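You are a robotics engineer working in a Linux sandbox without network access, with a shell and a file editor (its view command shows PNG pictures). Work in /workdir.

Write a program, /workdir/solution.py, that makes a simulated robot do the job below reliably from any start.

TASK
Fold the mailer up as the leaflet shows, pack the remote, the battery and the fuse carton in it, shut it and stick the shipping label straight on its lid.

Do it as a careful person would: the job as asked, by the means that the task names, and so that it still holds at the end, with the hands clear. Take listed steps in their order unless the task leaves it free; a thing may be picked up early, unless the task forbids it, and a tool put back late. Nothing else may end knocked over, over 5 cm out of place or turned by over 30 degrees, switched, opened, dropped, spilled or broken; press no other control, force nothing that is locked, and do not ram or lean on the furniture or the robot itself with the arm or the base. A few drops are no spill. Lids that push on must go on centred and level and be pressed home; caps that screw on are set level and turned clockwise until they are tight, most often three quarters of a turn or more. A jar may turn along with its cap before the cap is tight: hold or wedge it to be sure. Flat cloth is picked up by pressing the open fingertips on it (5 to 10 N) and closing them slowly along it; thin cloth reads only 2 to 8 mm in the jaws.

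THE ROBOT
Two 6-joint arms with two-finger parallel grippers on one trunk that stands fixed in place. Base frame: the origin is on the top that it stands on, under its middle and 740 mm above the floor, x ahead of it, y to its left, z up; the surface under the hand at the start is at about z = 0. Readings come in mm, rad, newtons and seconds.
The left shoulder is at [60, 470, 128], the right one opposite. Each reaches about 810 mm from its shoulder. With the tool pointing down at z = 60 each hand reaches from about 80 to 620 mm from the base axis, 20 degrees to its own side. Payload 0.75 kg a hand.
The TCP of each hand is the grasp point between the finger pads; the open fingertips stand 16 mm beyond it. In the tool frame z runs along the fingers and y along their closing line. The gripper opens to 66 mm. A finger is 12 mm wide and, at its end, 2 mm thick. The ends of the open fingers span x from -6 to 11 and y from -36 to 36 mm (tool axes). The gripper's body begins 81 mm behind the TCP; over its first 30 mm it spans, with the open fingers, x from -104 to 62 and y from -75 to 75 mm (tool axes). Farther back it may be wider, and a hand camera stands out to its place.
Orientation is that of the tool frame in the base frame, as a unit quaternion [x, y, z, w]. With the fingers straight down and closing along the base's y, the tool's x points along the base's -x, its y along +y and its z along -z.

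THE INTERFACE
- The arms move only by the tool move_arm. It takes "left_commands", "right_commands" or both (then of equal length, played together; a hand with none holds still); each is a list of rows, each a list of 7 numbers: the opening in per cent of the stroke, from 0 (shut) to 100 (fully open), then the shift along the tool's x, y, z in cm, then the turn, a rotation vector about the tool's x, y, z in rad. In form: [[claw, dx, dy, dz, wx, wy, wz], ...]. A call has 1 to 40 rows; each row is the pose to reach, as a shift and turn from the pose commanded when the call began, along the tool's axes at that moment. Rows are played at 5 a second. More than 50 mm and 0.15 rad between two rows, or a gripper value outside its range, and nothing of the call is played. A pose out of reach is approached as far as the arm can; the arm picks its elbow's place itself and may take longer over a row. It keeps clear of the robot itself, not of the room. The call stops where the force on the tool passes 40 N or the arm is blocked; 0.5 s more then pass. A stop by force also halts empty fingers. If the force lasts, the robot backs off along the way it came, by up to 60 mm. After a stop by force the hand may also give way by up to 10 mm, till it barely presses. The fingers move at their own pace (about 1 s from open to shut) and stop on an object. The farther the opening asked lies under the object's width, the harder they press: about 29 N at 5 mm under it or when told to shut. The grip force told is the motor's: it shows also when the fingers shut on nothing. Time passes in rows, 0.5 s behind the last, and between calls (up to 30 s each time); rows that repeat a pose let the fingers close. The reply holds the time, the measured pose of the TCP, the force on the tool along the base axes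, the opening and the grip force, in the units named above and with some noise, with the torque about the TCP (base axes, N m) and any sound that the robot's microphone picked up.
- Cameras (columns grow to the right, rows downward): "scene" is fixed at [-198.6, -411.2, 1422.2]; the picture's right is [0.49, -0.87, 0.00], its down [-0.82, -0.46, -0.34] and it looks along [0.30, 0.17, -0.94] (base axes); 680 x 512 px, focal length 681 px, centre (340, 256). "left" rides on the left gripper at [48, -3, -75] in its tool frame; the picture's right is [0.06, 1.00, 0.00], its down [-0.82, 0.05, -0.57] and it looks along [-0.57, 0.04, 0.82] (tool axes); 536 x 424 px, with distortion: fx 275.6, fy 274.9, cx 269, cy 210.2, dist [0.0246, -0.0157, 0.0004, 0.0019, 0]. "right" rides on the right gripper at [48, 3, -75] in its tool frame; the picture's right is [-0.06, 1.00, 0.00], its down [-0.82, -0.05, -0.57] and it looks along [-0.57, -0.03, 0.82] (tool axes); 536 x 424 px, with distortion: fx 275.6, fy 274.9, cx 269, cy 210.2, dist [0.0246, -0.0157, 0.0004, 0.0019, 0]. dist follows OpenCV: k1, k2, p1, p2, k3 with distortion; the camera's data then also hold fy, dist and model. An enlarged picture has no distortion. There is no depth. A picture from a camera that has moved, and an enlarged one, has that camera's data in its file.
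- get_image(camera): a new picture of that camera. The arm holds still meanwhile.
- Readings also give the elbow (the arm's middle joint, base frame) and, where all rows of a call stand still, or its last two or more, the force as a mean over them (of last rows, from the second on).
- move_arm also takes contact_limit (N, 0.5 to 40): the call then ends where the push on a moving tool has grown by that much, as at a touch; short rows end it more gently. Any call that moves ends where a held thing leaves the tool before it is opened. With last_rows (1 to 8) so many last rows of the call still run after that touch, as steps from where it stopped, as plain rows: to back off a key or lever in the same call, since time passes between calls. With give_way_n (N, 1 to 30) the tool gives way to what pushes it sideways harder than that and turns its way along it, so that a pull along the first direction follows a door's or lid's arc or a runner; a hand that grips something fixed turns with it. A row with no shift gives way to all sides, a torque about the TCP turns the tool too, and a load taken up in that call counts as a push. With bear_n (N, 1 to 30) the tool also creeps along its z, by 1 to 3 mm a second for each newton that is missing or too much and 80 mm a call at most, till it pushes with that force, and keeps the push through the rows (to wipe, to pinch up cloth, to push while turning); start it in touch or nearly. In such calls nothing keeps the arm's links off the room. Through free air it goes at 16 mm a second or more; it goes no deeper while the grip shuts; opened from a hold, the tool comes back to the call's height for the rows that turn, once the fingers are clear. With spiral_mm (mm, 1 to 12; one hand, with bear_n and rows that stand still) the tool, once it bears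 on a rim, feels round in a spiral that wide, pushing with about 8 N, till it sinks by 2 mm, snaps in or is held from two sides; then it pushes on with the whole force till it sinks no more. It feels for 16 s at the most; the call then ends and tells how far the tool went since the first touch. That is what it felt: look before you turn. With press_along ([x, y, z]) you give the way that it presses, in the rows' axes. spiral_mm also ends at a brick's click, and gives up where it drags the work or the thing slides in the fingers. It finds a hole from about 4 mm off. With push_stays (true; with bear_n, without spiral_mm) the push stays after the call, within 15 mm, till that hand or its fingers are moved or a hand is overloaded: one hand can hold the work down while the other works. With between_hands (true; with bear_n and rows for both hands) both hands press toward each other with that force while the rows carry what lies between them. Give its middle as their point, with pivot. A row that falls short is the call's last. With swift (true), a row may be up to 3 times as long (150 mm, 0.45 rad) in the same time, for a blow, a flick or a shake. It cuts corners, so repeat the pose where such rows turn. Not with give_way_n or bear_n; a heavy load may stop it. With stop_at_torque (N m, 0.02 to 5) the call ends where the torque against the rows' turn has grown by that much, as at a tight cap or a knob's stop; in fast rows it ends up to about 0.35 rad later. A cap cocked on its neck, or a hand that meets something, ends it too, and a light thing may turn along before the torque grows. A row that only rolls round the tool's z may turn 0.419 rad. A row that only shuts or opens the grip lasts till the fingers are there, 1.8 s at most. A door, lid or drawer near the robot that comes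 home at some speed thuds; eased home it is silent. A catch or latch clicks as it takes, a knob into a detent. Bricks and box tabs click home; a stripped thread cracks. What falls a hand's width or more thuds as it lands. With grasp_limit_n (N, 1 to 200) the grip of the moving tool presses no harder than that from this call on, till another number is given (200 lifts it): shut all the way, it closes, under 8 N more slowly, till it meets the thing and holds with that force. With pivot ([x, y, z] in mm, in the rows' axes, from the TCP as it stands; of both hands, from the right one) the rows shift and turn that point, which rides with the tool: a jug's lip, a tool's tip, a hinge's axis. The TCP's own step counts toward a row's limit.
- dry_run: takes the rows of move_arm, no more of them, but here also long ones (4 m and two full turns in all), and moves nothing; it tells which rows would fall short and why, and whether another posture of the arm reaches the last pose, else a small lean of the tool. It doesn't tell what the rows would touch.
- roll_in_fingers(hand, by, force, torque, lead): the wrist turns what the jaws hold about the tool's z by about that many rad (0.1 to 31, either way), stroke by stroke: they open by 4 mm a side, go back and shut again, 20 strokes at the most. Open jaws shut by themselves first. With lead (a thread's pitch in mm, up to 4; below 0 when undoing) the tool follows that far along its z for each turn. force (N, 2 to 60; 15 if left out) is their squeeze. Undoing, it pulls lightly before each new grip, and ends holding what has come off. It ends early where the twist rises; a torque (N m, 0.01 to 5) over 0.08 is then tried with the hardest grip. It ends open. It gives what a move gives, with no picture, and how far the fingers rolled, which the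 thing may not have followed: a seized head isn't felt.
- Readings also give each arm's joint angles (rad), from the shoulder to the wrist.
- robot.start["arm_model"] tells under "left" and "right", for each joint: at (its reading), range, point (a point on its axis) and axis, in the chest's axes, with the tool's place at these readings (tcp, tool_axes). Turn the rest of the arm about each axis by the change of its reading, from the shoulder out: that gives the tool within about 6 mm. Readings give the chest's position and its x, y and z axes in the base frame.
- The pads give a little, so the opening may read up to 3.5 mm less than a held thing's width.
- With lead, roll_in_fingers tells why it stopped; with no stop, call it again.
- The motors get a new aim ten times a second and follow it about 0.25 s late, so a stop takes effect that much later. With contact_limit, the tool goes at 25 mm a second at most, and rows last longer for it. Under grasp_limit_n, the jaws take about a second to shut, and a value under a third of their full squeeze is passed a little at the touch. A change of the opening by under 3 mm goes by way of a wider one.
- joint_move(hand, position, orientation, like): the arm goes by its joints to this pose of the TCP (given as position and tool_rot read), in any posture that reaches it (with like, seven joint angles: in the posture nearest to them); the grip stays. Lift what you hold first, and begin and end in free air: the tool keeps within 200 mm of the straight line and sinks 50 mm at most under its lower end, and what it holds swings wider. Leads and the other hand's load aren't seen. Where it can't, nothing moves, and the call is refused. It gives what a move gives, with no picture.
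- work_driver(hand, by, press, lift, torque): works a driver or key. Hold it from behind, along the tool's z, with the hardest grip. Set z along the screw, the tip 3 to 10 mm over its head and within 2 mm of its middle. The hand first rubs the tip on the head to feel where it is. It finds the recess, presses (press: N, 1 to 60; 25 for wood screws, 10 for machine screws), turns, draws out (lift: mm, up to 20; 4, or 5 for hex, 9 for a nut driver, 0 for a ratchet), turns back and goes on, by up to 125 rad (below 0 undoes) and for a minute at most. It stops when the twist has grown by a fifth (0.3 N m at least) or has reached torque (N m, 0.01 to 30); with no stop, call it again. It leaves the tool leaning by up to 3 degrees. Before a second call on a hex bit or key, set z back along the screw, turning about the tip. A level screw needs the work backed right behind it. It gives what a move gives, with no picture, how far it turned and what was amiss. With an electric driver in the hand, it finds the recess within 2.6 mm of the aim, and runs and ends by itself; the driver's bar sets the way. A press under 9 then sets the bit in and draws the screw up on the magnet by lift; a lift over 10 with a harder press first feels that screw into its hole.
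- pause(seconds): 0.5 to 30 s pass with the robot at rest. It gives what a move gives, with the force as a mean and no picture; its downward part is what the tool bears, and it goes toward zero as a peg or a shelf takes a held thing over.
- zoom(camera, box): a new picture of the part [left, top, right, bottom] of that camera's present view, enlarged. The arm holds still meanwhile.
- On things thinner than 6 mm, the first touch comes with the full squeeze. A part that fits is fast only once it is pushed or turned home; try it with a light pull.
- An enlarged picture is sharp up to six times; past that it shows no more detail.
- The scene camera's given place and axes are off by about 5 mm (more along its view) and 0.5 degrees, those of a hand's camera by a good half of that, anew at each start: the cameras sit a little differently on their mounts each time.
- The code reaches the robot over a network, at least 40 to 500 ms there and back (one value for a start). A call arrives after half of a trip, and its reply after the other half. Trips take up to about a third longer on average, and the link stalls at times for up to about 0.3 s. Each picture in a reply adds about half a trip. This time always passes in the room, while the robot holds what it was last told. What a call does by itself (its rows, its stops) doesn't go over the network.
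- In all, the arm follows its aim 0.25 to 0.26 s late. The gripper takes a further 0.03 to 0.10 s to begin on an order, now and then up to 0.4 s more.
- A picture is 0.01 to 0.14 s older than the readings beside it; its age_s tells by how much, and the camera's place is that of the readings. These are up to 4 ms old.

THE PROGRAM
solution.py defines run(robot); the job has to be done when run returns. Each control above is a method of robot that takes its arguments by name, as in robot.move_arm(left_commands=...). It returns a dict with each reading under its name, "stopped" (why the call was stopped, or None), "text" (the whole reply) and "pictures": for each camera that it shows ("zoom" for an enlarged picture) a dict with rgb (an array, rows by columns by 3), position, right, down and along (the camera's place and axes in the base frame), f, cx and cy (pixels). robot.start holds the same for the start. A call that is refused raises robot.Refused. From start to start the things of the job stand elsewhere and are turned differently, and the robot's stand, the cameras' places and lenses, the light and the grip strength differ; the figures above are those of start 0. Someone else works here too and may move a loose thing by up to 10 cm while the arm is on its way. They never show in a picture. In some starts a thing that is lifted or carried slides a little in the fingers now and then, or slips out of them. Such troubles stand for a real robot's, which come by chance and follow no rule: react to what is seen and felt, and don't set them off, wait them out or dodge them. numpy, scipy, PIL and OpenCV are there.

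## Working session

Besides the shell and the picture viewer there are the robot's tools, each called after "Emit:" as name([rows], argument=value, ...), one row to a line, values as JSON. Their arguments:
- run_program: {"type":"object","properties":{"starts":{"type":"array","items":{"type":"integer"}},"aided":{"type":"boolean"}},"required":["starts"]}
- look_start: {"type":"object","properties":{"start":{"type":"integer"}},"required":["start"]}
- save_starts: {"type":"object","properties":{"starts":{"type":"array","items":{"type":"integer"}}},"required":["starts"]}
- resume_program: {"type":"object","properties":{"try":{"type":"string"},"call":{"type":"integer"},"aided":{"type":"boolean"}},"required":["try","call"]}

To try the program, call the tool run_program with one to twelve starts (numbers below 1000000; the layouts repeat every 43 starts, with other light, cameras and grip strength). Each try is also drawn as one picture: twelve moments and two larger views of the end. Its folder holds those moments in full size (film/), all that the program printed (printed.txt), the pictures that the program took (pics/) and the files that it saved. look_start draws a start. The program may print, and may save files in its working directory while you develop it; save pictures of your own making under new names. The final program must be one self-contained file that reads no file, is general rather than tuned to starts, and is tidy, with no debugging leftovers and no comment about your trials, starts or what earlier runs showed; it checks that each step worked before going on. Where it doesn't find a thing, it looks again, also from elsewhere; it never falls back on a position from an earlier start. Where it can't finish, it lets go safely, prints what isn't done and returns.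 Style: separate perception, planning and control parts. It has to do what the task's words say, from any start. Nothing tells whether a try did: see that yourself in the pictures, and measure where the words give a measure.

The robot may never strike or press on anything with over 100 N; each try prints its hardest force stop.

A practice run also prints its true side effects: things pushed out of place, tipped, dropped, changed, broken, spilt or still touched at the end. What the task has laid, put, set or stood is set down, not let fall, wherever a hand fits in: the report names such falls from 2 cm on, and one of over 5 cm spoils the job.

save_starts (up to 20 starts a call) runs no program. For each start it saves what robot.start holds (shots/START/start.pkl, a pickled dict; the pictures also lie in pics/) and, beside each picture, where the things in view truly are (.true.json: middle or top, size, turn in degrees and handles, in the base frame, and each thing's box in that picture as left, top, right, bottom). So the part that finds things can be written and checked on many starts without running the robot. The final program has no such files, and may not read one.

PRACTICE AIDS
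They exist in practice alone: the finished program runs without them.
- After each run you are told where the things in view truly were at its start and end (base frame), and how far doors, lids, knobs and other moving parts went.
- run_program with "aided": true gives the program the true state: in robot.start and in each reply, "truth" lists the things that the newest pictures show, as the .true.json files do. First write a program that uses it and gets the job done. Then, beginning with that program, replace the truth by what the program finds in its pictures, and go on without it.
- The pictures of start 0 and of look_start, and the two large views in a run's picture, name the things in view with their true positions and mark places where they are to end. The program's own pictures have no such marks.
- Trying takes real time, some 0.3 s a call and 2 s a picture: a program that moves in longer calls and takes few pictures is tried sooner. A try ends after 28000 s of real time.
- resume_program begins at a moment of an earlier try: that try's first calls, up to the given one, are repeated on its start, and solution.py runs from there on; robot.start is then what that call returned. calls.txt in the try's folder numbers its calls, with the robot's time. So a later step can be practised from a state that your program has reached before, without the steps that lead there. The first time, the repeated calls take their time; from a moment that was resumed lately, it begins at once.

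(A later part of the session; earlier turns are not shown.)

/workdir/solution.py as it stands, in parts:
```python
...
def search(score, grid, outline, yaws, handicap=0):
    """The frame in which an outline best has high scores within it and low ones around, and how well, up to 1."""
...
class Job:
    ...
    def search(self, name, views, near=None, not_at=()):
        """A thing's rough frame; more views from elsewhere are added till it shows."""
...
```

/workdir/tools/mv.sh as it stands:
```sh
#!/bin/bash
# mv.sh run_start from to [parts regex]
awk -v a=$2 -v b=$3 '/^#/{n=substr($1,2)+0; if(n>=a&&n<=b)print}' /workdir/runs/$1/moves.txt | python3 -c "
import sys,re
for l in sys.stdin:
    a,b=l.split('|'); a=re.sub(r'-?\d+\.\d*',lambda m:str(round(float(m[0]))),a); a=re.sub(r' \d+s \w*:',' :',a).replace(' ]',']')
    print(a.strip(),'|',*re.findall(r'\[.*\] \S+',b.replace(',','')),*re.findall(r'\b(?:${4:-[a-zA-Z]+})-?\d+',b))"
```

```bash
cd /workdir; tools/mv.sh 040_start198 279 290; echo; tools/mv.sh 040_start198 235 246; cat exp/dev2.py | head -120
```

```text
#279 :1254 l[-190 -19 126] e[0 1 -4] F[-1 0 4] w34 r[50 -4 102] e[0 1 1] F[6 -4 -2] w0 | [291 -1 2] -89 t0 F89 B85 oR90 rR82 iR98 beR90 feR90
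#280 :1255 r[49 -5 16] e[-1 0 1] F[-1 1 3] w0 | [291 -1 2] -89 t0 F89 B85 oR90 rR82 iR98 beR90 feR90 wL10
#281 :1255 r[50 -5 3] e[0 0 1] F[-4 2 19] w0 | [291 -1 2] -89 t0 F89 B85 oR90 rR82 iR98 beR90 feR90 wL10
#282 :1259 l[-229 -2 47] e[-1 -2 -2] F[1 1 3] w66 | [291 -1 2] -89 t0 F89 B85 oR90 rR82 iR98 beR90 feR90 oL24
#283 :1260 l[-81 -2 84] e[1 1 -6] F[7 3 2] w66 r[50 -6 3] e[0 -1 1] F[-2 0 19] w0 | [291 -1 2] -89 t0 F89 B85 oR90 rR82 iR98 beR90 feR90 oL76 rL82 iL9 feL88
#284 :1261 l[-70 -4 84] e[6 -2 15] F[-7 -9 18] w55 r[50 -6 3] e[0 -1 1] F[-3 0 21] w0 | [291 -1 2] -89 t0 F89 B85 oR90 rR82 iR98 beR90 feR90 oL90 rL67 feL90
#285 :1262 r[190 -21 130] e[0 -1 0] F[-4 4 0] w0 | [291 -1 2] -89 t0 F89 B85 rR82 oL90 rL67 beL90 feL90 wL10
#286 :1290 l[-67 1 77] e[0 0 0] F[-1 0 5] w40 | [296 -9 2] -89 t0 F89 B85 rR82 oL90 rL81 beL90 feL90 wL10
#287 :1839 l[-65 -1 171] e[2 -2 1] F[1 0 -3] w53 r[190 -19 168] e[0 1 -2] F[0 1 -4] w12 | [296 -17 2] -88 t0 F88 B85 T-17 rR82 oL50 rL45 beL83 feL86 wL10
#288 :1902 l[-228 12 248] e[2 -3 -2] F[4 4 2] w66 r[229 16 247] e[-1 1 -3] F[3 -5 -5] w66 | [296 -17 2] -88 t0 F88 B85 T-17 oR90 rR82 iR98 beR90 feR90 rL45 wL10

#235 :1254 r[189 -21 128] e[-1 -1 -2] F[0 0 2] w33 l[-47 -2 100] e[3 3 0] F[-6 -3 -2] w0 | [291 2 2] -89 t0 F85 B66 feR84 beL78 feL82 wL10
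#236 :1255 l[-51 -4 14] e[-1 1 -1] F[1 1 3] w0 | [291 2 2] -89 t0 F85 B66 oR24 feR84 beL78 feL82
#237 :1255 l[-52 -5 2] e[-2 0 0] F[3 1 25] w0 | [291 2 2] -89 t0 F85 B66 oR24 feR84 beL78 feL82
#238 :1224 r[100 33 47] e[-1 1 1] F[5 -4 0] w33 | [291 2 2] -89 t0 F85 B66 oR24 beR79 feR84 beL78 feL82
#239 :1225 r[99 33 47] e[-2 1 1] F[0 -1 4] w2 | [291 2 2] -89 t0 F85 B66 oR24 beR83 feR84 beL78 feL82
#240 :1226 r[96 17 32] e[-1 1 1] F[-6 3 1] w2 | [291 2 2] -89 t0 F85 B91 oR24 beR87 feR84 beL78 feL82
#241 :1258 r[96 19 94] e[-1 0 -3] F[0 0 -4] w26 | [291 2 2] -89 t0 F85 B80 oR24 beR79 feR84 beL78 feL82
#242 :1259 r[227 -1 46] e[-1 -1 -1] F[0 1 4] w66 | [291 2 2] -89 t0 F85 B80 oR24 feR84 beL78 feL82
#243 :1260 r[83 -3 87] e[0 0 -4] F[-6 4 2] w66 l[-52 -5 2] e[-2 0 0] F[1 1 20] w0 | [291 2 2] -89 t0 F84 B78 oR82 rR72 iR12 beR87 feR88 beL78 feL82
#244 :1261 r[77 -3 68] e[1 -1 -1] F[6 -3 3] w56 l[-52 -5 2] e[-2 0 0] F[2 0 21] w0 | [290 2 2] -89 t0 F84 B78 oR85 rR75 iR19 beR97 feR89 beL78 feL82
#245 :1262 l[-67 -6 86] e[3 2 -4] F[0 1 -4] w0 | [291 2 2] -89 t0 F84 B78 oR86 rR75 iR19 beR98 feR89 beL78 feL82 wL10
#246 :1224 l[-102 -19 34] e[-1 0 -1] F[1 1 3] w34 | [291 2 2] -89 t0 F84 B78 oR86 rR75 iR19 beR98 feR89 beL78 feL82


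# ---------------- development only ----------------
import pickle, os, sys, time, types, traceback
np.set_printoptions(precision=1, suppress=True, linewidth=200)
TRUE_NAMES = {'front': 'front wall', 'back': 'back wall', 'lid': 'lid', 'tuck': 'tuck flap'}
for _s, _w in ((1, 'right'), (-1, 'left')):
    for _k, _n in (('outer', 'outer wall'), ('rim', 'wall top'), ('inner', 'inner wall'), ('back ear', 'back ear'), ('front ear', 'front ear'), ('wing', 'lid wing')):
        TRUE_NAMES[_k, _s] = f'{_w} {_n}'
def short(n): return n[0].upper() if isinstance(n, str) else ''.join(w[0] for w in n[0].split()) + ('R' if n[1] > 0 else 'L')
def fmt(A, lim=2.5): return ' '.join(f'{short(n)}{a:.0f}' for n, a in A.items() if abs(a) > lim)
def fpose(F): return f'({F.p[0]:.0f},{F.p[1]:.0f},{F.yaw / DEG:.1f})'
def start_no(): return int(re.search(r'start(\d+)', os.getcwd())[1])
def true_angles(T):
    A = {}
    if 'mailer' in T and T['mailer']['tilt'] < 2:
        R = rot_z(T['mailer']['yaw'] * DEG)
        for n, child, sign in (('front', 'front ear', -1), ('back', 'back ear', 1), ('lid', 'wing', 1)):
            for s in (1, -1):
                t = T.get('mailer ' + TRUE_NAMES[child, s])
                if t: a = np.array(t['axis']) @ R * -s * sign; A[n] = np.arctan2(a[2], a[1] * sign) / DEG; A[n] += 360 * (A[n] < -90)
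        if 'mailer back wall' in T: A['back'] = T['mailer back wall']['now']
        if 'lid' in A:
            if 'back' in A: A['lid'] -= A['back']
            elif 'mailer lid' in T: A['back'] = A['lid'] - T['mailer lid']['now']
            else: del A['lid']
    return {**A, **{n: T['mailer ' + w]['now'] for n, w in TRUE_NAMES.items() if 'mailer ' + w in T}}
def chain_known(n, A): n = PANELS[n][0]; return n == 'floor' or (n in A and chain_known(n, A))
def true_pose(T, A):
    P, Q = [], []
    for n, w in TRUE_NAMES.items():
        if 'mailer ' + w in T and chain_known(n, A):
            u, v = PANELS[n][1]
            if not isinstance(n, str): v = {'back ear': 95, 'front ear': -95, 'wing': 186}.get(n[0], 0)
            P.append(panel_frame(n, A)((u, v, 1.5))[:2]); Q.append(T['mailer ' + w]['pivot'][:2])
    if 'mailer' in T:
        t = T['mailer']; F = on_table(*t['centre'][:2], t['yaw'] * DEG)
        for u in (-60, 60): P.append((u, 0)); Q.append(F((u, 0, 0))[:2])
    if len(P) < 2: return None
    P, Q = np.array(P) @ (1, 1j), np.array(Q) @ (1, 1j)
    a = np.angle(((Q - Q.mean()) * (P - P.mean()).conj()).sum()); c = Q.mean() - P.mean() * np.exp(1j * a)
    return on_table(c.real, c.imag, a)
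class Spy:
    def __init__(s, robot):
        s._r, s.start, s.Refused, s.n, s.log, s.t = robot, robot.start, robot.Refused, 0, [], 0
        s.T, s.fresh, s.G = {}, {}, None; s.keep('start', {}, robot.start)
    def keep(s, name, k, r):
        new = {t['name']: t for t in r.get('truth') or []}
        if name == 'move_arm': s.fresh = {}
        s.T.update(new); s.fresh.update(new); s.t = r.get('time_s', s.t); s.last = r if 'left_force' in r else s.last
        pics = {c: {a: b for a, b in p.items() if a != 'rgb'} for c, p in r['pictures'].items()} if name in ('start', 'get_image', 'zoom') else {}
        s.log.append((s.n, name, k if name != 'move_arm' else None, {**{a: r[a] for a in r if a != 'pictures'}, 'pictures': pics}))
    def __getattr__(s, name):
        def f(**k):
            r = getattr(s._r, name)(**k); s.n += 1; s.keep(name, k, r)
            if name in ('move_arm', 'pause'):
                extra = [l[:150] for l in r['text'].split('\n') if l and not l.startswith(('left_', 'right_', 'chest', 'time_s', 'left joints', 'right joints', 'stops so far'))]
                if extra: say('   >>', s.n, extra)
            return r
        return f
def say(*a):
    print(*a, file=OUT, flush=True); print(*a, file=MOVES, flush=True)
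def caller():
    f = sys._getframe(2)
    while f.f_code.co_name in ('hold', 'leave', 'swing'): f = f.f_back
    return f'{f.f_code.co_name}:{f.f_lineno}'
TAGS, DATA = {}, []
_go, _move, _perform, _look, _real_fit = Plan.go, Rig.move, Rig.perform, Rig.look, fit_mailer
def go(p, *a, **k): _go(p, *a, **k); TAGS[id(p.moves[-1][1])] = (p.moves[-1], caller())
def move(rig, ways, *a, tag=None, **k):
    tag = tag or caller()
    try: _move(rig, ways, *a, **k)
    finally:
        M = JOB.mailer.frame if JOB.mailer else Frame(); o = f'#{SPY.n} {SPY.t:.0f}s {tag}'
        for h in ways:
            arm = rig[h]; o += f' {h[0]}{M.local(arm.frame.p).round().astype(int)} e{(M.R.T @ (arm.frame.p - arm.aim.frame.p))} F{(M.R.T @ SPY.last[h + "_force"]).round().astype(int)} w{arm.width:.0f}'
        t = SPY.fresh.get('mailer')
        print(re.sub(r'\[ ', '[', re.sub(' +', ' ', o)), '|', f"{t['centre']} {t['yaw']:.0f} t{t['tilt']}".replace('.0', '') if t else '', fmt(true_angles(SPY.fresh)), file=MOVES, flush=True)
def perform(rig, moves, frame=Frame()):
    _perform(rig, [(ways, dict(how, tag=TAGS.get(id(how), (0, 'slide'))[1])) for ways, how in moves], frame)
def look(rig, hand):
    v = _look(rig, hand); v.n = SPY.n
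    DATA.append(('view', SPY.n, hand, v.frame, v.q, rig[hand].mount, rig[hand].width, caller())); return v
Plan.go, Rig.move, Rig.perform, Rig.look = go, move, perform, look
def full_truth(guess):
    A = true_angles(SPY.fresh); F = true_pose(SPY.fresh, A)
    return guess.changed(SPY.G @ F, A) if F and SPY.G else None
def fit_mailer(views, expected, before):
    t = time.process_time(); got, doubt = _real_fit(views, expected, before); true = full_truth(got)
    DATA.append(('mailer', [v.n for v in views], *(m and m.changed() for m in (expected, before, true, got)), set(true_angles(SPY.fresh))))
    o = f'  #{SPY.n} {SPY.t:.0f}s {fpose(got.frame)} d{fpose(expected.frame.inverse() @ got.frame)} ' + fmt({n: a for n, a in got.angles.items() if max(abs(a - before.angles[n]), abs(a - expected.angles[n])) > 2.5}, -1)
    if true:
        D, bad = true.frame.inverse() @ got.frame, fmt({n: a - true.angles[n] for n, a in got.angles.items() if n[0] not in ('rim', 'inner') or abs(a - true.angles[n]) > 9}, 4.5)
        if bad or np.linalg.norm(D.p) > 2 or abs(D.yaw) > 0.015: o += f' ERR{fpose(D)} ' + bad
    say(o + f' doubt{doubt:.2f}' * int(doubt > 0.025)); return got, doubt
def off_truth(name, F):
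    t = SPY.T.get('shipping label' if name == 'label' else name)
    if F is None: return 'NONE'
    if not t or not SPY.G: return fpose(F)
    D = (SPY.G @ on_table(*t['centre'][:2], t['yaw'] * DEG)).inverse() @ F
    return 'err' + fpose(on_table(*D.p[:2], D.yaw if name == 'label' else wrap(2 * D.yaw) / 2))
def wrap_call(owner, name, after=None, before=None):
    f = getattr(owner, name) if owner else globals()[name]
    def g(*a, **k):
        if before: before(*a)
        r = f(*a, **k)
        if after: after(r, *a)
        return r
    setattr(owner, name, g) if owner else globals().__setitem__(name, g)
def gauge(r, job, views):
    F = true_pose(SPY.fresh, dict.fromkeys(PANELS, 0))
    if F: SPY.G = job.mailer.frame @ F.inverse()
    say('calib', len(job.rounds[-1]), '/', len(views), fpose(job.mailer.frame), 'gauge', F and fpose(F.inverse() @ job.mailer.frame))
def checkpoint(tag):
    robot, JOB.rig.robot = JOB.rig.robot, None
    os.makedirs('ck', exist_ok=True); d = {k: v for k, v in JOB.__dict__.items() if not callable(v) or k == 'label'}; d['rig'] = {k: v for k, v in JOB.rig.__dict__.items() if k != 'scene'}
    if not os.path.exists('ck/fixed.pkl'):
        sc = View.__new__(View); sc.__dict__.update({k: v for k, v in JOB.rig.scene.__dict__.items() if k in ('focal', 'centre', 'dist', 'frame', 'free')})
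        pickle.dump((JOB.fixed, sc), open('ck/fixed.pkl', 'wb'))
    del d['fixed']; pickle.dump((d, SPY.G, SPY.T), open(f'ck/{SPY.n}.pkl', 'wb')); JOB.rig.robot = robot
```

```bash
cd /workdir; grep -n "plan.go(entry\[2:\]" solution.py; for r in runs/03[6789]_* runs/040_*; do awk -v r=$(basename $r) '/raise_side/{ if (prev ~ /w66/ && $0 ~ /w5[4-7]/) print r, prev; prev=$0}' $r/moves.txt; done | python3 -c "
import sys,re
for l in sys.stdin:
    a,b=l.split('|'); m=re.search(r'([lr])\[([^\]]*)\] e\[([^\]]*)\] F\[([^\]]*)\]',a); s=m[1].upper()
    print(l.split()[0], m[1], m[2], 'e',m[3], '|', *re.findall(r'\b(?:o|r|i)'+s+r'\d+',b), re.findall(r'\[.*\] \S+',b))
" | tail -50
```

```text
1260:    plan.go(entry[2:] + rise, brace=0.5, speed=85)
038_start55 l -83 -5 86 e -0.6 -2.6 -4.  | oL82 rL73 iL12 ['[315, 56, 2] -85']
038_start55 r 83 -3 84 e 0.6 -0.2 -6.2 | oR82 rR77 iR9 ['[259, 88, 2] -84']
038_start57 l -84 -2 89 e -1. 0.4 -1.4 | oL82 rL71 iL9 ['[295, 63, 2] -80']
038_start57 r 81 -5 86 e -2.1 -1.7 -4.  | oR84 rR73 iR8 ['[296, 66, 2] -81']
038_start60 r 83 -4 85 e 0.2 -1.4 -5.4 | oR80 rR77 iR10 ['[305, 64, 2] -83']
038_start60 l -83 -4 88 e 0.1 -1.2 -2.  | oL83 rL72 iL8 ['[308, 62, 2] -84']
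039_start125 r 82 -5 85 e -0.9 -2.5 -5.9 | oR82 rR72 iR14 ['[284, 60, 2] -83']
039_start125 l -82 -3 87 e 0.7 -0.5 -3.6 | oL84 rL74 iL8 ['[286, 58, 2] -82']
039_start133 r 83 -2 86 e -0.2 0.5 -3.9 | oR82 rR71 iR13 ['[267, 94, 2] -82']
039_start133 l -83 -3 89 e 0.2 -0.4 -1.8 | oL83 rL72 iL8 ['[268, 1, 2] -90']
039_start59 r 82 -7 85 e -0.9 -3.8 -5.6 | oR81 rR75 iR11 ['[271, 60, 2] -83']
039_start59 l -84 -4 89 e -1.5 -0.9 -1.9 | oL82 rL73 iL8 ['[268, 57, 2] -83']
039_start89 r 82 -3 86 e -0.8 -0.2 -4.5 | oR82 rR73 iR12 ['[308, 65, 2] -82']
039_start89 l -82 -4 88 e 0.7 -1.3 -2.3 | oL84 rL71 iL8 ['[308, 63, 2] -82']
039_start99 l -84 -5 90 e -0.9 -1.7 -0.1 | oL82 rL64 iL16 ['[278, 28, 2] -90']
039_start99 r 83 -5 85 e 0.1 -2. -4.9 | oR79 rR79 iR8 ['[259, 86, 2] -76']
040_start172 r 83 -5 85 e -0.1 -1.8 -5.  | oR82 rR70 iR15 ['[309, 64, 2] -82']
040_start172 l -82 -4 88 e 0.9 -1. -2.8 | oL81 rL75 iL8 ['[310, 60, 2] -83']
040_start174 r 81 -4 85 e -1.6 -1.6 -5.  | oR81 rR72 iR14 ['[303, 55, 2] -84']
040_start174 l -83 -4 89 e 0.3 -1. -1.5 | oL82 rL73 iL8 ['[304, 51, 2] -83']
040_start177 r 83 -5 85 e -0.2 -1.7 -4.9 | oR83 rR75 iR8 ['[269, 3, 2] -91']
040_start183 r 81 -6 82 e -1.4 -3.2 -7.9 | oR81 rR75 iR14 ['[255, 80, 2] -82']
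040_start183 l -83 -5 86 e 0.3 -2. -4.2 | oL83 rL74 iL8 ['[250, -64, 2] -97']
040_start185 l -84 -4 87 e -1.7 -0.8 -3.4 | oL80 rL74 iL12 ['[264, 28, 2] -83']
040_start185 r 82 -3 86 e -1. -0.4 -4.6 | oR83 rR74 iR8 ['[363, 30, 2] -90']
040_start188 r 82 -7 86 e -1. -3.8 -4.1 | oR82 rR72 iR13 ['[274, 63, 2] -82']
040_start188 l -83 -3 88 e 0.1 0. -1.9 | oL85 rL71 iL7 ['[279, 62, 2] -83']
040_start189 l -83 -3 89 e -0.3 0.2 -1.3 | oL83 rL71 iL9 ['[306, 61, 2] -84']
040_start189 r 82 -5 85 e -0.5 -2.1 -4.9 | oR83 rR75 iR8 ['[308, 66, 2] -83']
040_start190 r 83 -6 85 e 0.3 -2.8 -5.1 | oR81 rR73 iR12 ['[242, 46, 2] -90']
040_start190 l -83 -4 89 e 0.1 -1. -1.2 | oL82 rL73 iL8 ['[238, 42, 2] -88']
040_start198 r 83 -3 87 e 0. -0.5 -3.9 | oR82 rR72 iR12 ['[291, 2, 2] -89']
040_start198 l -81 -2 84 e 1.3 1. -6.  | oL76 rL82 iL9 ['[291, -1, 2] -89']
040_start198 l -81 -7 88 e 1.7 -4.3 -2.3 | oL76 rL81 iL7 ['[296, -16, 2] -88']
040_start198 l -82 -7 88 e 1.3 -4. -2.8 | oL64 rL70 ['[256, 17, 2] -111']
040_start205 l -83 -3 88 e -0.5 -0.2 -2.7 | oL82 rL71 iL10 ['[302, 58, 2] -79']
040_start205 r 81 -4 88 e -1.7 -1.2 -2.9 | oR78 rR78 iR9 ['[296, 2, 2] -88']
040_start209 l -82 -4 86 e 1. -0.7 -4.2 | oL82 rL71 iL13 ['[242, -45, 2] -90']
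040_start209 r 81 -4 92 e -1.4 -1. 1.5 | oR84 rR69 iR9 ['[242, -42, 2] -90']
040_start212 r 84 -1 87 e 1.2 1.4 -3.1 | oR82 rR72 iR11 ['[251, 34, 2] -111']
040_start212 l -82 -4 87 e 0.8 -1.5 -3.3 | oL82 rL74 iL8 ['[279, 0, 2] -92']
```

```bash
cd /workdir; sed -n '/^CARD/,$p' src/10_geometry.py | head -90
```

```text
CARD = 3.0


def both_halves(half):
    return half + [(-u, v) for u, v in reversed(half) if u]


def die_line():
    """Each panel as (parent, point on its crease, the crease's axis, outline), all as it lies flat."""
    notch = [(0, -119), (5.5, -120.5), (9.5, -124.5), (11, -130)]
    panels = {
        'floor': (None, (0, 0), (1, 0), both_halves([(98.3, -59), (98.3, 59)])),
        'front': ('floor', (0, -59), (-1, 0), both_halves(notch + [(95, -130), (95, -59)])),
        'back': ('floor', (0, 59), (1, 0), both_halves([(95, 59), (95, 130)])),
        'lid': ('back', (0, 130), (1, 0), both_halves([(87.2, 130), (87.2, 244.5)])),
        'tuck': ('lid', (0, 244.5), (1, 0),
                 both_halves([(82.2, 244.5), (82.3, 286), (81, 294.8), (76.2, 302.4), (69, 307.5), (60, 309.3)])),
    }
    ear = [(95, 62.6), (145.8, 62.6), (149.6, 66.5), (149.6, 112), (124.8, 125.7), (95, 127.6)]
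    wing = [(87.2, 133), (97, 134.3), (107, 138.2), (117.3, 144.7), (128.4, 154.7), (138.7, 166.8),
            (148.7, 181.4), (148.7, 216), (87.2, 238.2)]
    for s in (1, -1):
        for name, parent, u, outline in (
                ('outer', 'floor', 98.3, [(98.3, -60.3), (169.4, -60.3), (169.4, 60.3), (98.3, 60.3)]),
                ('rim', ('outer', s), 169.4, [(169.4, -55.9), (176.2, -55.9), (176.2, 55.9), (169.4, 55.9)]),
                ('inner', ('rim', s), 176.2, [(176.2, -55.9), (244.8, -53), (244.8, 53), (176.2, 55.9)]),
                ('back ear', 'back', 95, ear),
                ('front ear', 'front', 95, [(a, -b) for a, b in reversed(ear)]),
                ('wing', 'lid', 87.2, wing)):
            panels[name, s] = (parent, (s * u, 0), (0, -s), [(s * a, b) for a, b in outline[::s]])
    return panels


PANELS = die_line()
BLANK = np.array(both_halves([
    (0, -119), (5.5, -120.5), (9.5, -124.5), (11, -130), (95, -130), (95, -127.6), (124.8, -125.7), (149.6, -112),
    (149.6, -66.5), (145.8, -62.6), (145.8, -60.3), (169.4, -60.3), (170, -55.9), (244.8, -53), (244.8, -42.8),
    (247.9, -40.4), (247.9, -21.8), (244.8, -19.3), (244.8, 19.3), (247.9, 21.8), (247.9, 40.4), (244.8, 42.8),
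    (244.8, 53), (170, 55.9), (169.4, 60.3), (145.8, 60.3), (145.8, 62.6), (149.6, 66.5), (149.6, 112),
    (124.8, 125.7), (95, 127.6), (97, 134.3), (107, 138.2), (117.3, 144.7), (128.4, 154.7), (138.7, 166.8),
    (148.7, 181.4), (148.7, 216), (87.2, 238.2), (87.2, 244.5), (82.2, 244.5), (82.3, 286), (81, 294.8),
    (76.2, 302.4), (69, 307.5), (60, 309.3)]))


PANEL_RIMS = {name: along_edges(np.array([(u, v, CARD / 2) for u, v in panel[3]]), 10, 4)[0]
              for name, panel in PANELS.items()}


def crease(name, angle):
    _, point, axis, _ = PANELS[name]
    R, p = rot(vec(*axis, 0) * angle * DEG), vec(*point, CARD / 2)
    return Frame(p - R @ p, R)


def panel_frame(name, angles):
    """What carries a panel from where it lies flat to where the creases' angles (degrees) put it."""
    return panel_frame(PANELS[name][0], angles) @ crease(name, angles.get(name, 0)) if name else Frame()


class Mailer:
    """Where the mailer stands, how far its creases are folded, and the steps that a picture can't vouch for."""

    def __init__(self, frame, angles=(), done=()):
        self.frame, self.angles, self.done = frame, {**dict.fromkeys(PANELS, 0.0), **dict(angles)}, set(done)

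    def changed(self, frame=None, angles=(), done=()):
        return Mailer(frame or self.frame, {**self.angles, **dict(angles)}, self.done | set(done))

    def points(self):
        """Points on the rims of all panels, in the mailer's own frame."""
        return np.concatenate([panel_frame(name, self.angles)(rim) for name, rim in PANEL_RIMS.items()])


def as_seen_by(hand, angles):
    """The angles, named so that side 1 is this hand's side."""
    return {(name if isinstance(name, str) else (name[0], name[1] * SIDE[hand])): angle for name, angle in angles.items()}
```

```bash
cd /workdir; cut -c1-200 runs/040_start205/out.txt | tail -32; echo; cut -c1-200 runs/040_start209/out.txt | tail -22
```

```text
  #261 saw remote err(-0,-0,-0.4)
  #263 saw remote err(0,-0,-0.7)
  #277 622s (302,-4,-91.1) d(0,-0,-0.0) 
  in box remote (-44,5,-178.9)
  #279 saw battery err(1,0,-0.5)
  #281 saw battery err(0,-3,0.6)
  #295 655s (302,-4,-91.0) d(-0,0,0.0) 
  in box battery (56,3,-179.0)
  #297 saw fuse carton err(-0,1,-0.1)
  #299 saw fuse carton err(-1,0,-0.2)
  #313 696s (302,-4,-91.1) d(0,-0,-0.0) 
  in box fuse carton (12,2,-178.9)
   rem[-48   7  11] -0 t0 bat[58  1 11] -178 t0 fus[ 8  2 11] -179 t0 shi[500 -39  75] -11 t0
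@313 crease_lid
  slide to [285. -15. -90.]
  #322 714s (285,-15,-89.4) d(0,0,0.6) 
  by right slack 13
  #336 751s (285,-15,-89.6) d(0,0,-0.2) F90 L42 T60
@336 tuck_in
  by left slack 29
  #344 771s (285,-15,-89.5) d(-0,0,0.0) F87 L50 T66
@344 tuck_in
  by left slack 29
  #352 792s (285,-15,-89.5) d(-0,-1,0.0) F85 L50 T69
@352 tuck_in
  by left slack 28
  #360 812s (315,-3,-81.9) d(-12,30,7.6) L49 T69
  #363 817s (315,-3,-81.8) d(0,0,0.2) L49 T69
@363 tuck_in
  by left slack 57
  GET CLEAR None
END 821s real 1705s F85 B85 L50 T68 oR90 rR81 iR98 beR90 feR90 wR92 oL90 rL93 iL86 beL90 feL90 wL88 | rem[-54  11  11] 1 t0 bat[54  8 11] -178 t0 fus[ 4  9 11] -179 t0 shi[ 485 -118   75] -20 t0

  by right slack 15
   >> 277 ['heard: click, click']
  #286 669s (252,-44,-93.0) d(-2,6,-2.5) F89 oR90 rR87 iR93 beR90 feR90
@286 fold_wing
  slide to [ 285. -165.  -69.]
  #295 685s (285,-167,-69.6) d(2,-0,-0.6) 
  #298 688s (284,-167,-69.2) d(-1,-1,0.4) 
  by left slack 2
   >> 299 ['right hand out of reach, approached as far as the arm can: row 11 (row 11: joint 6 at its end (1 is at the shoulder); short by 6.0 mm and 0.122 rad)']
  #302 696s (285,-167,-69.2) d(1,0,0.0) wL0
@302 fold_wing
  by left slack 2
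   >> 303 ['right hand out of reach, approached as far as the arm can: row 11 (row 11: joint 6 at its end (1 is at the shoulder); short by 5.0 mm and 0.122 rad)']
  #306 704s (284,-167,-69.3) d(-0,-0,-0.1) wL0
@306 fold_wing
  by left slack 2
   >> 307 ['right hand out of reach, approached as far as the arm can: row 11 (row 11: joint 6 at its end (1 is at the shoulder); short by 5.0 mm and 0.122 rad)']
  #310 712s (284,-167,-69.2) d(-0,0,0.0) wL0
@310 fold_wing
  by left slack 2
  GET CLEAR None
END 716s real 1522s F89 B85 T-12 oR90 rR81 iR98 beR90 feR90 wR9 oL90 rL84 iL96 beL90 feL90 | rem[252 283   8] 38 t0 bat[380  87   8] -64 t0 fus[ 379 -120    8] -171 t0 shi[-425  -95   75] -151 t0
```

```bash
cd /workdir; tools/mv.sh 040_start205 337 360 'F|B|L|T|wR|wL'; ls runs/040_start205/pics | tail -20; echo; for r in 040_start188 040_start177 040_start190 040_start212 040_start183 040_start174 040_start172 040_start189; do n=$(grep -E '^@[0-9]+ tuck_in' runs/$r/out.txt | head -1 | tr -d '@' | cut -d' ' -f1); echo $r $(grep -c '@.*tuck_in' runs/$r/out.txt) $(grep -A1 -E "^@$n tuck_in" runs/$r/out.txt | tail -1); tools/mv.sh $r $((n+3)) $((n+5)) 'F|B|L|T|wR|wL'; done
```

```text
#337 :1306 l[44 -53 182] e[-1 -1 2] F[-7 -3 -2] w0 r[125 -9 96] e[0 1 -1] F[0 1 2] w0 | [282 -13 2] -89 F90 B85 L43 T59 wR92
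#338 :1307 r[93 -7 85] e[0 3 0] F[4 -3 1] w0 | [282 -13 2] -89 F90 B85 L43 T59 wR92
#339 :1307 r[92 -10 75] e[-1 0 2] F[-1 3 20] w0 | [282 -13 2] -89 F90 B85 L43 T59 wR92
#340 :1371 l[42 -36 72] e[-2 6 1] F[2 -3 4] w0 r[92 -10 75] e[-1 0 2] F[-1 9 24] w0 | [282 -13 2] -89 F90 B85 L64 T121 wR92
#341 :1373 l[19 -96 107] e[-2 -1 -3] F[0 0 -3] w0 r[92 -10 75] e[-1 0 2] F[-2 5 24] w0 | [282 -13 2] -89 F87 B85 L51 T66 wR92
#342 :1375 l[-232 16 251] e[-2 1 1] F[-3 -4 -2] w66 r[229 14 251] e[-1 -1 1] F[0 1 -4] w66 | [282 -13 2] -89 B85 L51 wR92 wL88
#345 :1306 l[42 -67 159] e[-2 -1 1] F[-7 -2 -1] w0 r[125 -11 96] e[0 -1 -1] F[1 1 2] w0 | [282 -13 2] -89 F87 B85 L51 T66 wR92 wL88
#346 :1307 r[93 -10 86] e[0 0 1] F[3 -3 0] w0 | [282 -13 2] -89 F87 B85 L51 T66 wR92
#347 :1307 r[92 -10 76] e[-1 0 3] F[-3 6 21] w0 | [282 -13 2] -89 F87 B85 L51 T66 wR92
#348 :1371 l[44 -38 71] e[-1 4 1] F[0 -2 3] w0 r[92 -11 75] e[-1 -1 2] F[0 6 23] w0 | [282 -13 2] -89 F87 B85 L59 T119 wR92
#349 :1373 l[20 -97 107] e[0 -2 -2] F[0 0 -5] w0 r[92 -11 76] e[-1 -1 2] F[-2 2 20] w0 | [281 -12 2] -89 F85 B85 L50 T68 wR92
#350 :1375 l[-232 17 251] e[-2 2 1] F[-2 -3 -3] w66 r[229 14 251] e[-1 -1 2] F[1 1 -4] w66 | [281 -12 2] -89 B85 L51 wR92 wL88
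#353 :1306 l[45 -69 158] e[0 -3 1] F[-7 -1 -2] w0 r[125 -11 95] e[0 -1 -2] F[0 0 2] w0 | [281 -12 2] -89 F85 B85 L50 T68 wR92 wL88
#354 :1307 r[93 -8 84] e[0 2 -1] F[3 -4 1] w0 | [281 -12 2] -89 F85 B85 L50 T68 wR92
#355 :1307 r[95 -11 74] e[2 -1 1] F[2 0 19] w0 | [281 -12 2] -89 F85 B85 L50 T68 wR92
#356 :1371 l[43 -38 72] e[-2 5 1] F[0 0 3] w0 r[100 -23 53] e[7 -13 -20] F[0 -1 1] w0 | [311 -4 2] -81 F85 B85 L68 T85 wR92
#357 :1373 l[21 -96 107] e[0 -1 -3] F[1 0 -3] w0 r[102 -19 53] e[8 -10 -20] F[1 -2 1] w0 | [311 -4 2] -81 F85 B85 L50 T68 wR92
#358 :1375 l[-232 16 250] e[-2 1 0] F[-2 -3 -2] w66 r[232 13 250] e[2 -2 0] F[0 1 -3] w66 | [312 -1 2] -81 F85 B85 L50 T68 wR92 wL88
382_left.json
382_left.png
383_right.json
383_right.png
391_left.json
391_left.png
392_right.json
392_right.png
399_left.json
399_left.png
400_right.json
400_right.png
408_left.json
408_left.png
409_right.json
409_right.png
411_left.json
411_left.png
412_right.json
412_right.png

040_start188 1 by left slack 13
#401 :1307 r[94 -8 74] e[1 2 1] F[-4 1 17] w0 | [241 57 2] -105 B84 L45 F91 T60 wR96 wL89
#402 :1371 l[42 -42 70] e[-3 1 -1] F[-3 -7 4] w0 r[94 -8 74] e[2 2 1] F[1 4 21] w0 | [246 54 2] -108 F91 B84 L81 T107 wR96 wL89
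#403 :1373 l[21 -95 110] e[1 0 0] F[0 1 -4] w0 r[95 -8 74] e[2 2 1] F[-1 1 23] w0 | [246 54 2] -108 F87 B84 L80 T93 wR96
040_start177 3 by left slack 24
#368 :1307 r[92 -9 74] e[-1 1 1] F[-4 2 18] w0 | [265 -57 2] -110 F91 B85 L42 T57 wR89
#369 :1371 l[45 -40 74] e[0 3 3] F[2 -3 6] w0 r[95 -11 71] e[2 -1 -2] F[-3 4 13] w0 | [293 -88 2] -131 F91 B85 L81 T75 wR103
#370 :1373 l[18 -95 105] e[-2 0 -5] F[-1 -1 -3] w0 r[95 -11 71] e[2 -1 -2] F[-3 -2 16] w0 | [293 -88 2] -131 F91 B85 L53 T57 wR95
040_start190 1 by right slack 47
#370 :1307 l[-93 -10 74] e[0 0 1] F[4 4 16] w0 | [314 62 2] -84 F91 B84 L41 T58 wL96
#371 :1371 r[-43 -42 72] e[2 0 1] F[-2 -4 4] w0 l[-93 -10 73] e[0 0 0] F[2 9 20] w0 | [315 62 2] -84 F91 B84 L79 T106 wL96
#372 :1373 r[-21 -98 104] e[-1 -3 -6] F[2 1 -2] w0 l[-93 -11 73] e[0 -1 0] F[2 2 19] w0 | [313 62 2] -84 F84 B84 L76 T92 wL96
040_start212 1 by right slack 27
#380 :1307 l[-93 -10 75] e[0 0 2] F[0 5 19] w0 | [281 75 2] -98 F91 B85 L43 T59 wL95
#381 :1371 r[-47 -48 74] e[-2 -6 4] F[0 -8 4] w0 l[-93 -11 74] e[0 -1 1] F[0 7 19] w0 | [281 75 2] -98 F91 B85 L81 T102 wL95
#382 :1373 r[-21 -97 109] e[-1 -2 -1] F[9 0 -2] w0 l[-93 -11 74] e[0 -1 1] F[2 6 19] w0 | [281 76 2] -98 F85 B85 L78 T93 wL95
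040_start183 1 by left slack 31
#323 :1307 r[93 -11 72] e[0 -1 -1] F[-3 3 19] w0 | [285 26 2] -91 F91 B85 L43 T58 wR90 wL95
#324 :1371 l[46 -46 72] e[1 -4 2] F[-1 -8 7] w0 r[93 -10 72] e[0 0 -1] F[-3 7 21] w0 | [286 26 2] -92 F91 B85 L78 T107 wR90 wL95
#325 :1373 l[18 -96 107] e[-2 -2 -4] F[-1 0 -4] w0 r[93 -10 72] e[0 0 -1] F[-2 2 21] w0 | [286 26 2] -92 F88 B85 L76 T96 wR90 wL95
040_start174 1 by left slack 52
#323 :1307 r[92 -11 75] e[-1 -1 2] F[-2 4 21] w0 | [315 16 2] -83 F91 B85 L40 T58 wR88
#324 :1371 l[46 -48 73] e[1 -5 2] F[-1 -10 5] w0 r[91 -11 74] e[-2 -1 2] F[0 8 25] w0 | [317 16 2] -84 F91 B85 L82 T103 wR89
#325 :1373 l[20 -95 106] e[0 0 -4] F[-1 1 -4] w0 r[91 -11 75] e[-2 -1 2] F[-1 3 23] w0 | [317 16 2] -84 F86 B85 L79 T94 wR89
040_start172 1 by left slack 35
#332 :1307 r[94 -10 74] e[1 0 1] F[-4 2 18] w0 | [296 30 2] -91 F91 B85 L43 T59 wR88
#333 :1371 l[45 -48 73] e[0 -5 3] F[0 -9 6] w0 r[94 -10 74] e[1 0 1] F[0 6 20] w0 | [298 30 2] -92 F91 B85 L80 T105 wR89
#334 :1373 l[21 -97 107] e[1 -2 -3] F[1 0 -4] w0 r[94 -10 74] e[1 0 1] F[-1 3 20] w0 | [298 30 2] -92 F86 B85 L78 T95 wR89
040_start189 1 by left slack 30
#316 :1307 r[94 -11 73] e[0 -1 0] F[0 3 21] w0 | [287 31 2] -89 F91 B85 L42 T59 wR88
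#317 :1371 l[44 -42 73] e[-1 0 2] F[1 -6 5] w0 r[93 -12 72] e[0 -2 -1] F[-1 8 20] w0 | [293 28 2] -93 F91 B85 L77 T110 wR91
#318 :1373 l[19 -95 108] e[-1 0 -2] F[-1 0 -4] w0 r[94 -12 72] e[0 -2 -1] F[-2 2 20] w0 | [293 28 2] -93 F87 B85 L76 T95 wR90
```

```bash
cd /workdir; sed -n '120,200p' exp/dev2.py; cut -c1-200 runs/040_start189/out.txt | tail -12; n=$(grep -E '^@[0-9]+' runs/040_start189/out.txt | tail -2 | head -1 | tr -d '@' | cut -d' ' -f1); tools/mv.sh 040_start189 $n 999 'L'
```

```text
    del d['fixed']; pickle.dump((d, SPY.G, SPY.T), open(f'ck/{SPY.n}.pkl', 'wb')); JOB.rig.robot = robot
    say(f'@{SPY.n} {tag}')
def in_box():
    F = true_pose(SPY.T, {})
    return ' '.join(f"{k[:3]}{F.local(t['centre']).round()} {wrap(t['yaw'] * DEG - F.yaw) / DEG:.0f} t{t.get('tilt')}" for k, t in SPY.T.items() if k in (*ITEMS, 'shipping label')).replace('.', '') if F else ''
wrap_call(Job, 'calibrate', gauge)
wrap_call(Job, 'survey', lambda r, j: say('survey', *(n[:3] + ' ' + off_truth(n, F) for n, F in {**j.items, 'label': j.label}.items())))
wrap_call(Job, 'do_step', before=lambda j, step: checkpoint(step.__name__))
wrap_call(Job, 'slide_to', before=lambda j, goal, *a: say('  slide to', goal * (1, 1, 1 / DEG)))
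wrap_call(Job, 'count', before=lambda j, *w: w[-1] in HANDS and say('  by', w[-1], f'slack {j.best_plan(pose_of(j.mailer.frame))[0]:.0f}'))
wrap_call(Job, 'get_clear', before=lambda j: say('  GET CLEAR', j.load and j.load[1]))
for _n in ('set_up', 'pack', 'stick', 'inspect'): wrap_call(Job, _n, (lambda r, j: say('  ', in_box())) if _n == 'pack' else None, lambda j, n=_n: checkpoint(n))
wrap_call(None, 'find_thing', lambda r, v, n, near: say(f'  #{SPY.n} saw', n, off_truth(n, r)))
wrap_call(None, 'parking_place', lambda r, room, n, *a: say('  park', n, fpose(r)))
wrap_call(None, 'label_options', lambda r, *a: say('  label', r and (round(r[0][0]), r[0][1:])))
wrap_call(None, 'find_in_box', lambda r, v, m, n: say('  in box', n, r and fpose(r)))
wrap_call(None, 'nudges', lambda r, room, n, *a: say('  nudge', n, round(r[0][0])))
wrap_call(SLABS['label'], 'fit', lambda r, v, f, *a: (DATA.append(('label', v.n, f, r)), say('  label fit', r and fpose(f.inverse() @ r))))
_run, _Job = run, Job
def limited(count): return lambda j, *w, most=None: count(j, *w, most=min(most or MOST, 3 * MOST + 2))
MOST = 2
def run(robot):
    global SPY, JOB, OUT, MOVES, Job, VARIANT
    mod = sys.modules['sol'] = types.ModuleType('sol')
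    for n, c in list(globals().items()):
        if isinstance(c, type) and c.__module__ in (Spy.__module__, 'sol') and c is not Spy: c.__module__ = 'sol'; setattr(mod, c.__name__, c)
    SPY, OUT, MOVES, t0, VARIANT = Spy(robot), open('out.txt', 'w'), open('moves.txt', 'w'), time.time(), start_no()
    if RESUME:
        d, SPY.G, SPY.T = pickle.load(open(f'/workdir/runs/{RESUME[0]}/ck/{RESUME[1]}.pkl', 'rb')); SPY.n = RESUME[1]
        JOB, rig = _Job.__new__(_Job), Rig.__new__(Rig); rig.__dict__.update(d['rig']); JOB.__dict__.update(d); JOB.rig, rig.robot = rig, SPY
        JOB.fixed, rig.scene = pickle.load(open(f'/workdir/runs/{RESUME[0]}/ck/fixed.pkl', 'rb')); JOB.tries.clear()
    else: JOB = _Job(SPY)
    for n in ('survey', 'set_up', 'fold', 'pack', 'stick', 'inspect'):
        if n not in STAGES: setattr(JOB, n, lambda: None)
    Job = lambda robot: JOB
    _Job.count = limited(_Job.count)
    try: _run(SPY)
    except Exception: say(*[f'{f.name}:{f.lineno}' for f in traceback.extract_tb(sys.exc_info()[2])[-5:]], repr(sys.exc_info()[1])[:200]); print('CRASH')
    finally:
        Job = _Job
        say(f'END {SPY.t:.0f}s real {time.time() - t0:.0f}s', fmt(true_angles(SPY.T)), '|', in_box())
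        pickle.dump((SPY.log, DATA, SPY.G), open('log.pkl', 'wb')); print('\n' * 1990)
RESUME, STAGES = None, 'survey set_up fold pack stick inspect'
  #330 740s (288,26,-93.0) d(-0,-0,0.1) L97 T64 ERR(-1,-1,0.1) wR7 wL20
@330 stick
  label fit (0,-1,-2.2)
  #333 saw label err(-1,-1,0.1)
  label (6, ('right', (50, 65, 180), 0))
  label fit (4,-4,-1.6)
@353 inspect
  #355 821s (288,27,-93.1) d(-1,-0,-0.1) T76 ERR(-1,-0,0.2) wR7 wL21
  label fit None
  label fit None
  GET CLEAR None
END 825s real 1838s F85 B85 L97 T82 oR90 rR94 iR85 beR90 feR90 wR89 oL90 rL84 iL95 beL90 feL90 wL91 | rem[-54   8  11] 0 t0 bat[56  4 11] 0 t0 fus[ 2  4 11] -1 t0 shi[210  49 254] 155 t87
#331 :1983 r[543 65 217] e[0 -1 -3] F[1 6 2] w66 | [293 29 2] -93 L97
#332 :1984 r[530 -20 183] e[-1 0 -2] F[1 4 2] w66 | [293 29 2] -93 L97
#334 :2196 r[530 -46 180] e[-2 -1 -2] F[-1 1 2] w60 | [293 29 2] -93 L97
#335 :2197 r[527 -46 81] e[-4 -1 -2] F[2 0 2] w60 | [293 29 2] -93 L97
#336 :2203 r[525 -38 82] e[-4 0 -1] F[1 3 6] w0 | [293 29 2] -93 L97
#337 :2204 r[513 -7 157] e[0 0 -2] F[1 -1 -4] w0 | [293 29 2] -93 L97
#338 :2205 r[514 -8 209] e[0 0 0] F[0 0 -4] w0 | [293 29 2] -93 L97
#339 :2213 r[18 0 179] e[-2 0 9] F[-3 2 3] w0 | [293 29 2] -93 L97
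#341 :2221 r[22 22 210] e[0 0 1] F[-6 4 -2] w0 | [293 29 2] -93 L97
#342 :1590 r[23 23 181] e[0 0 2] F[0 -1 2] w0 l[-68 7 101] e[0 0 0] F[-4 -4 1] w0 | [293 29 2] -93 L97
#343 :1591 l[-67 7 83] e[1 0 1] F[0 2 3] w0 | [293 29 2] -93 L97
#344 :1591 l[-68 7 72] e[0 0 2] F[3 0 8] w0 | [293 29 2] -93 L97
#345 :1592 r[23 17 139] e[0 0 2] F[0 0 2] w0 | [293 29 2] -93 L97
#346 :1593 r[22 1 93] e[-1 1 2] F[-1 2 3] w0 | [293 29 2] -93 L97
#347 :1594 r[21 -35 129] e[-2 1 2] F[1 0 -4] w24 | [293 29 2] -93 L97
#348 :1596 r[13 37 137] e[-2 0 5] F[8 -5 -2] w0 | [293 29 2] -93 L97
#349 :1597 r[11 43 103] e[-4 6 20] F[1 3 18] w0 | [293 29 2] -93 L97
#352 :1598 r[26 -25 79] e[-4 2 1] F[-3 3 -2] w0 | [293 29 2] -93 L97
#353 :1600 r[228 14 254] e[-2 -1 4] F[0 -1 -2] w66 l[-231 14 251] e[-1 -1 1] F[0 0 -4] w66 | [292 29 2] -93 L97
#356 :1839 l[-231 14 253] e[-1 0 2] F[1 0 -2] w66 r[228 13 256] e[-1 -1 2] F[-1 1 -1] w66 | [292 29 2] -93 L97
```

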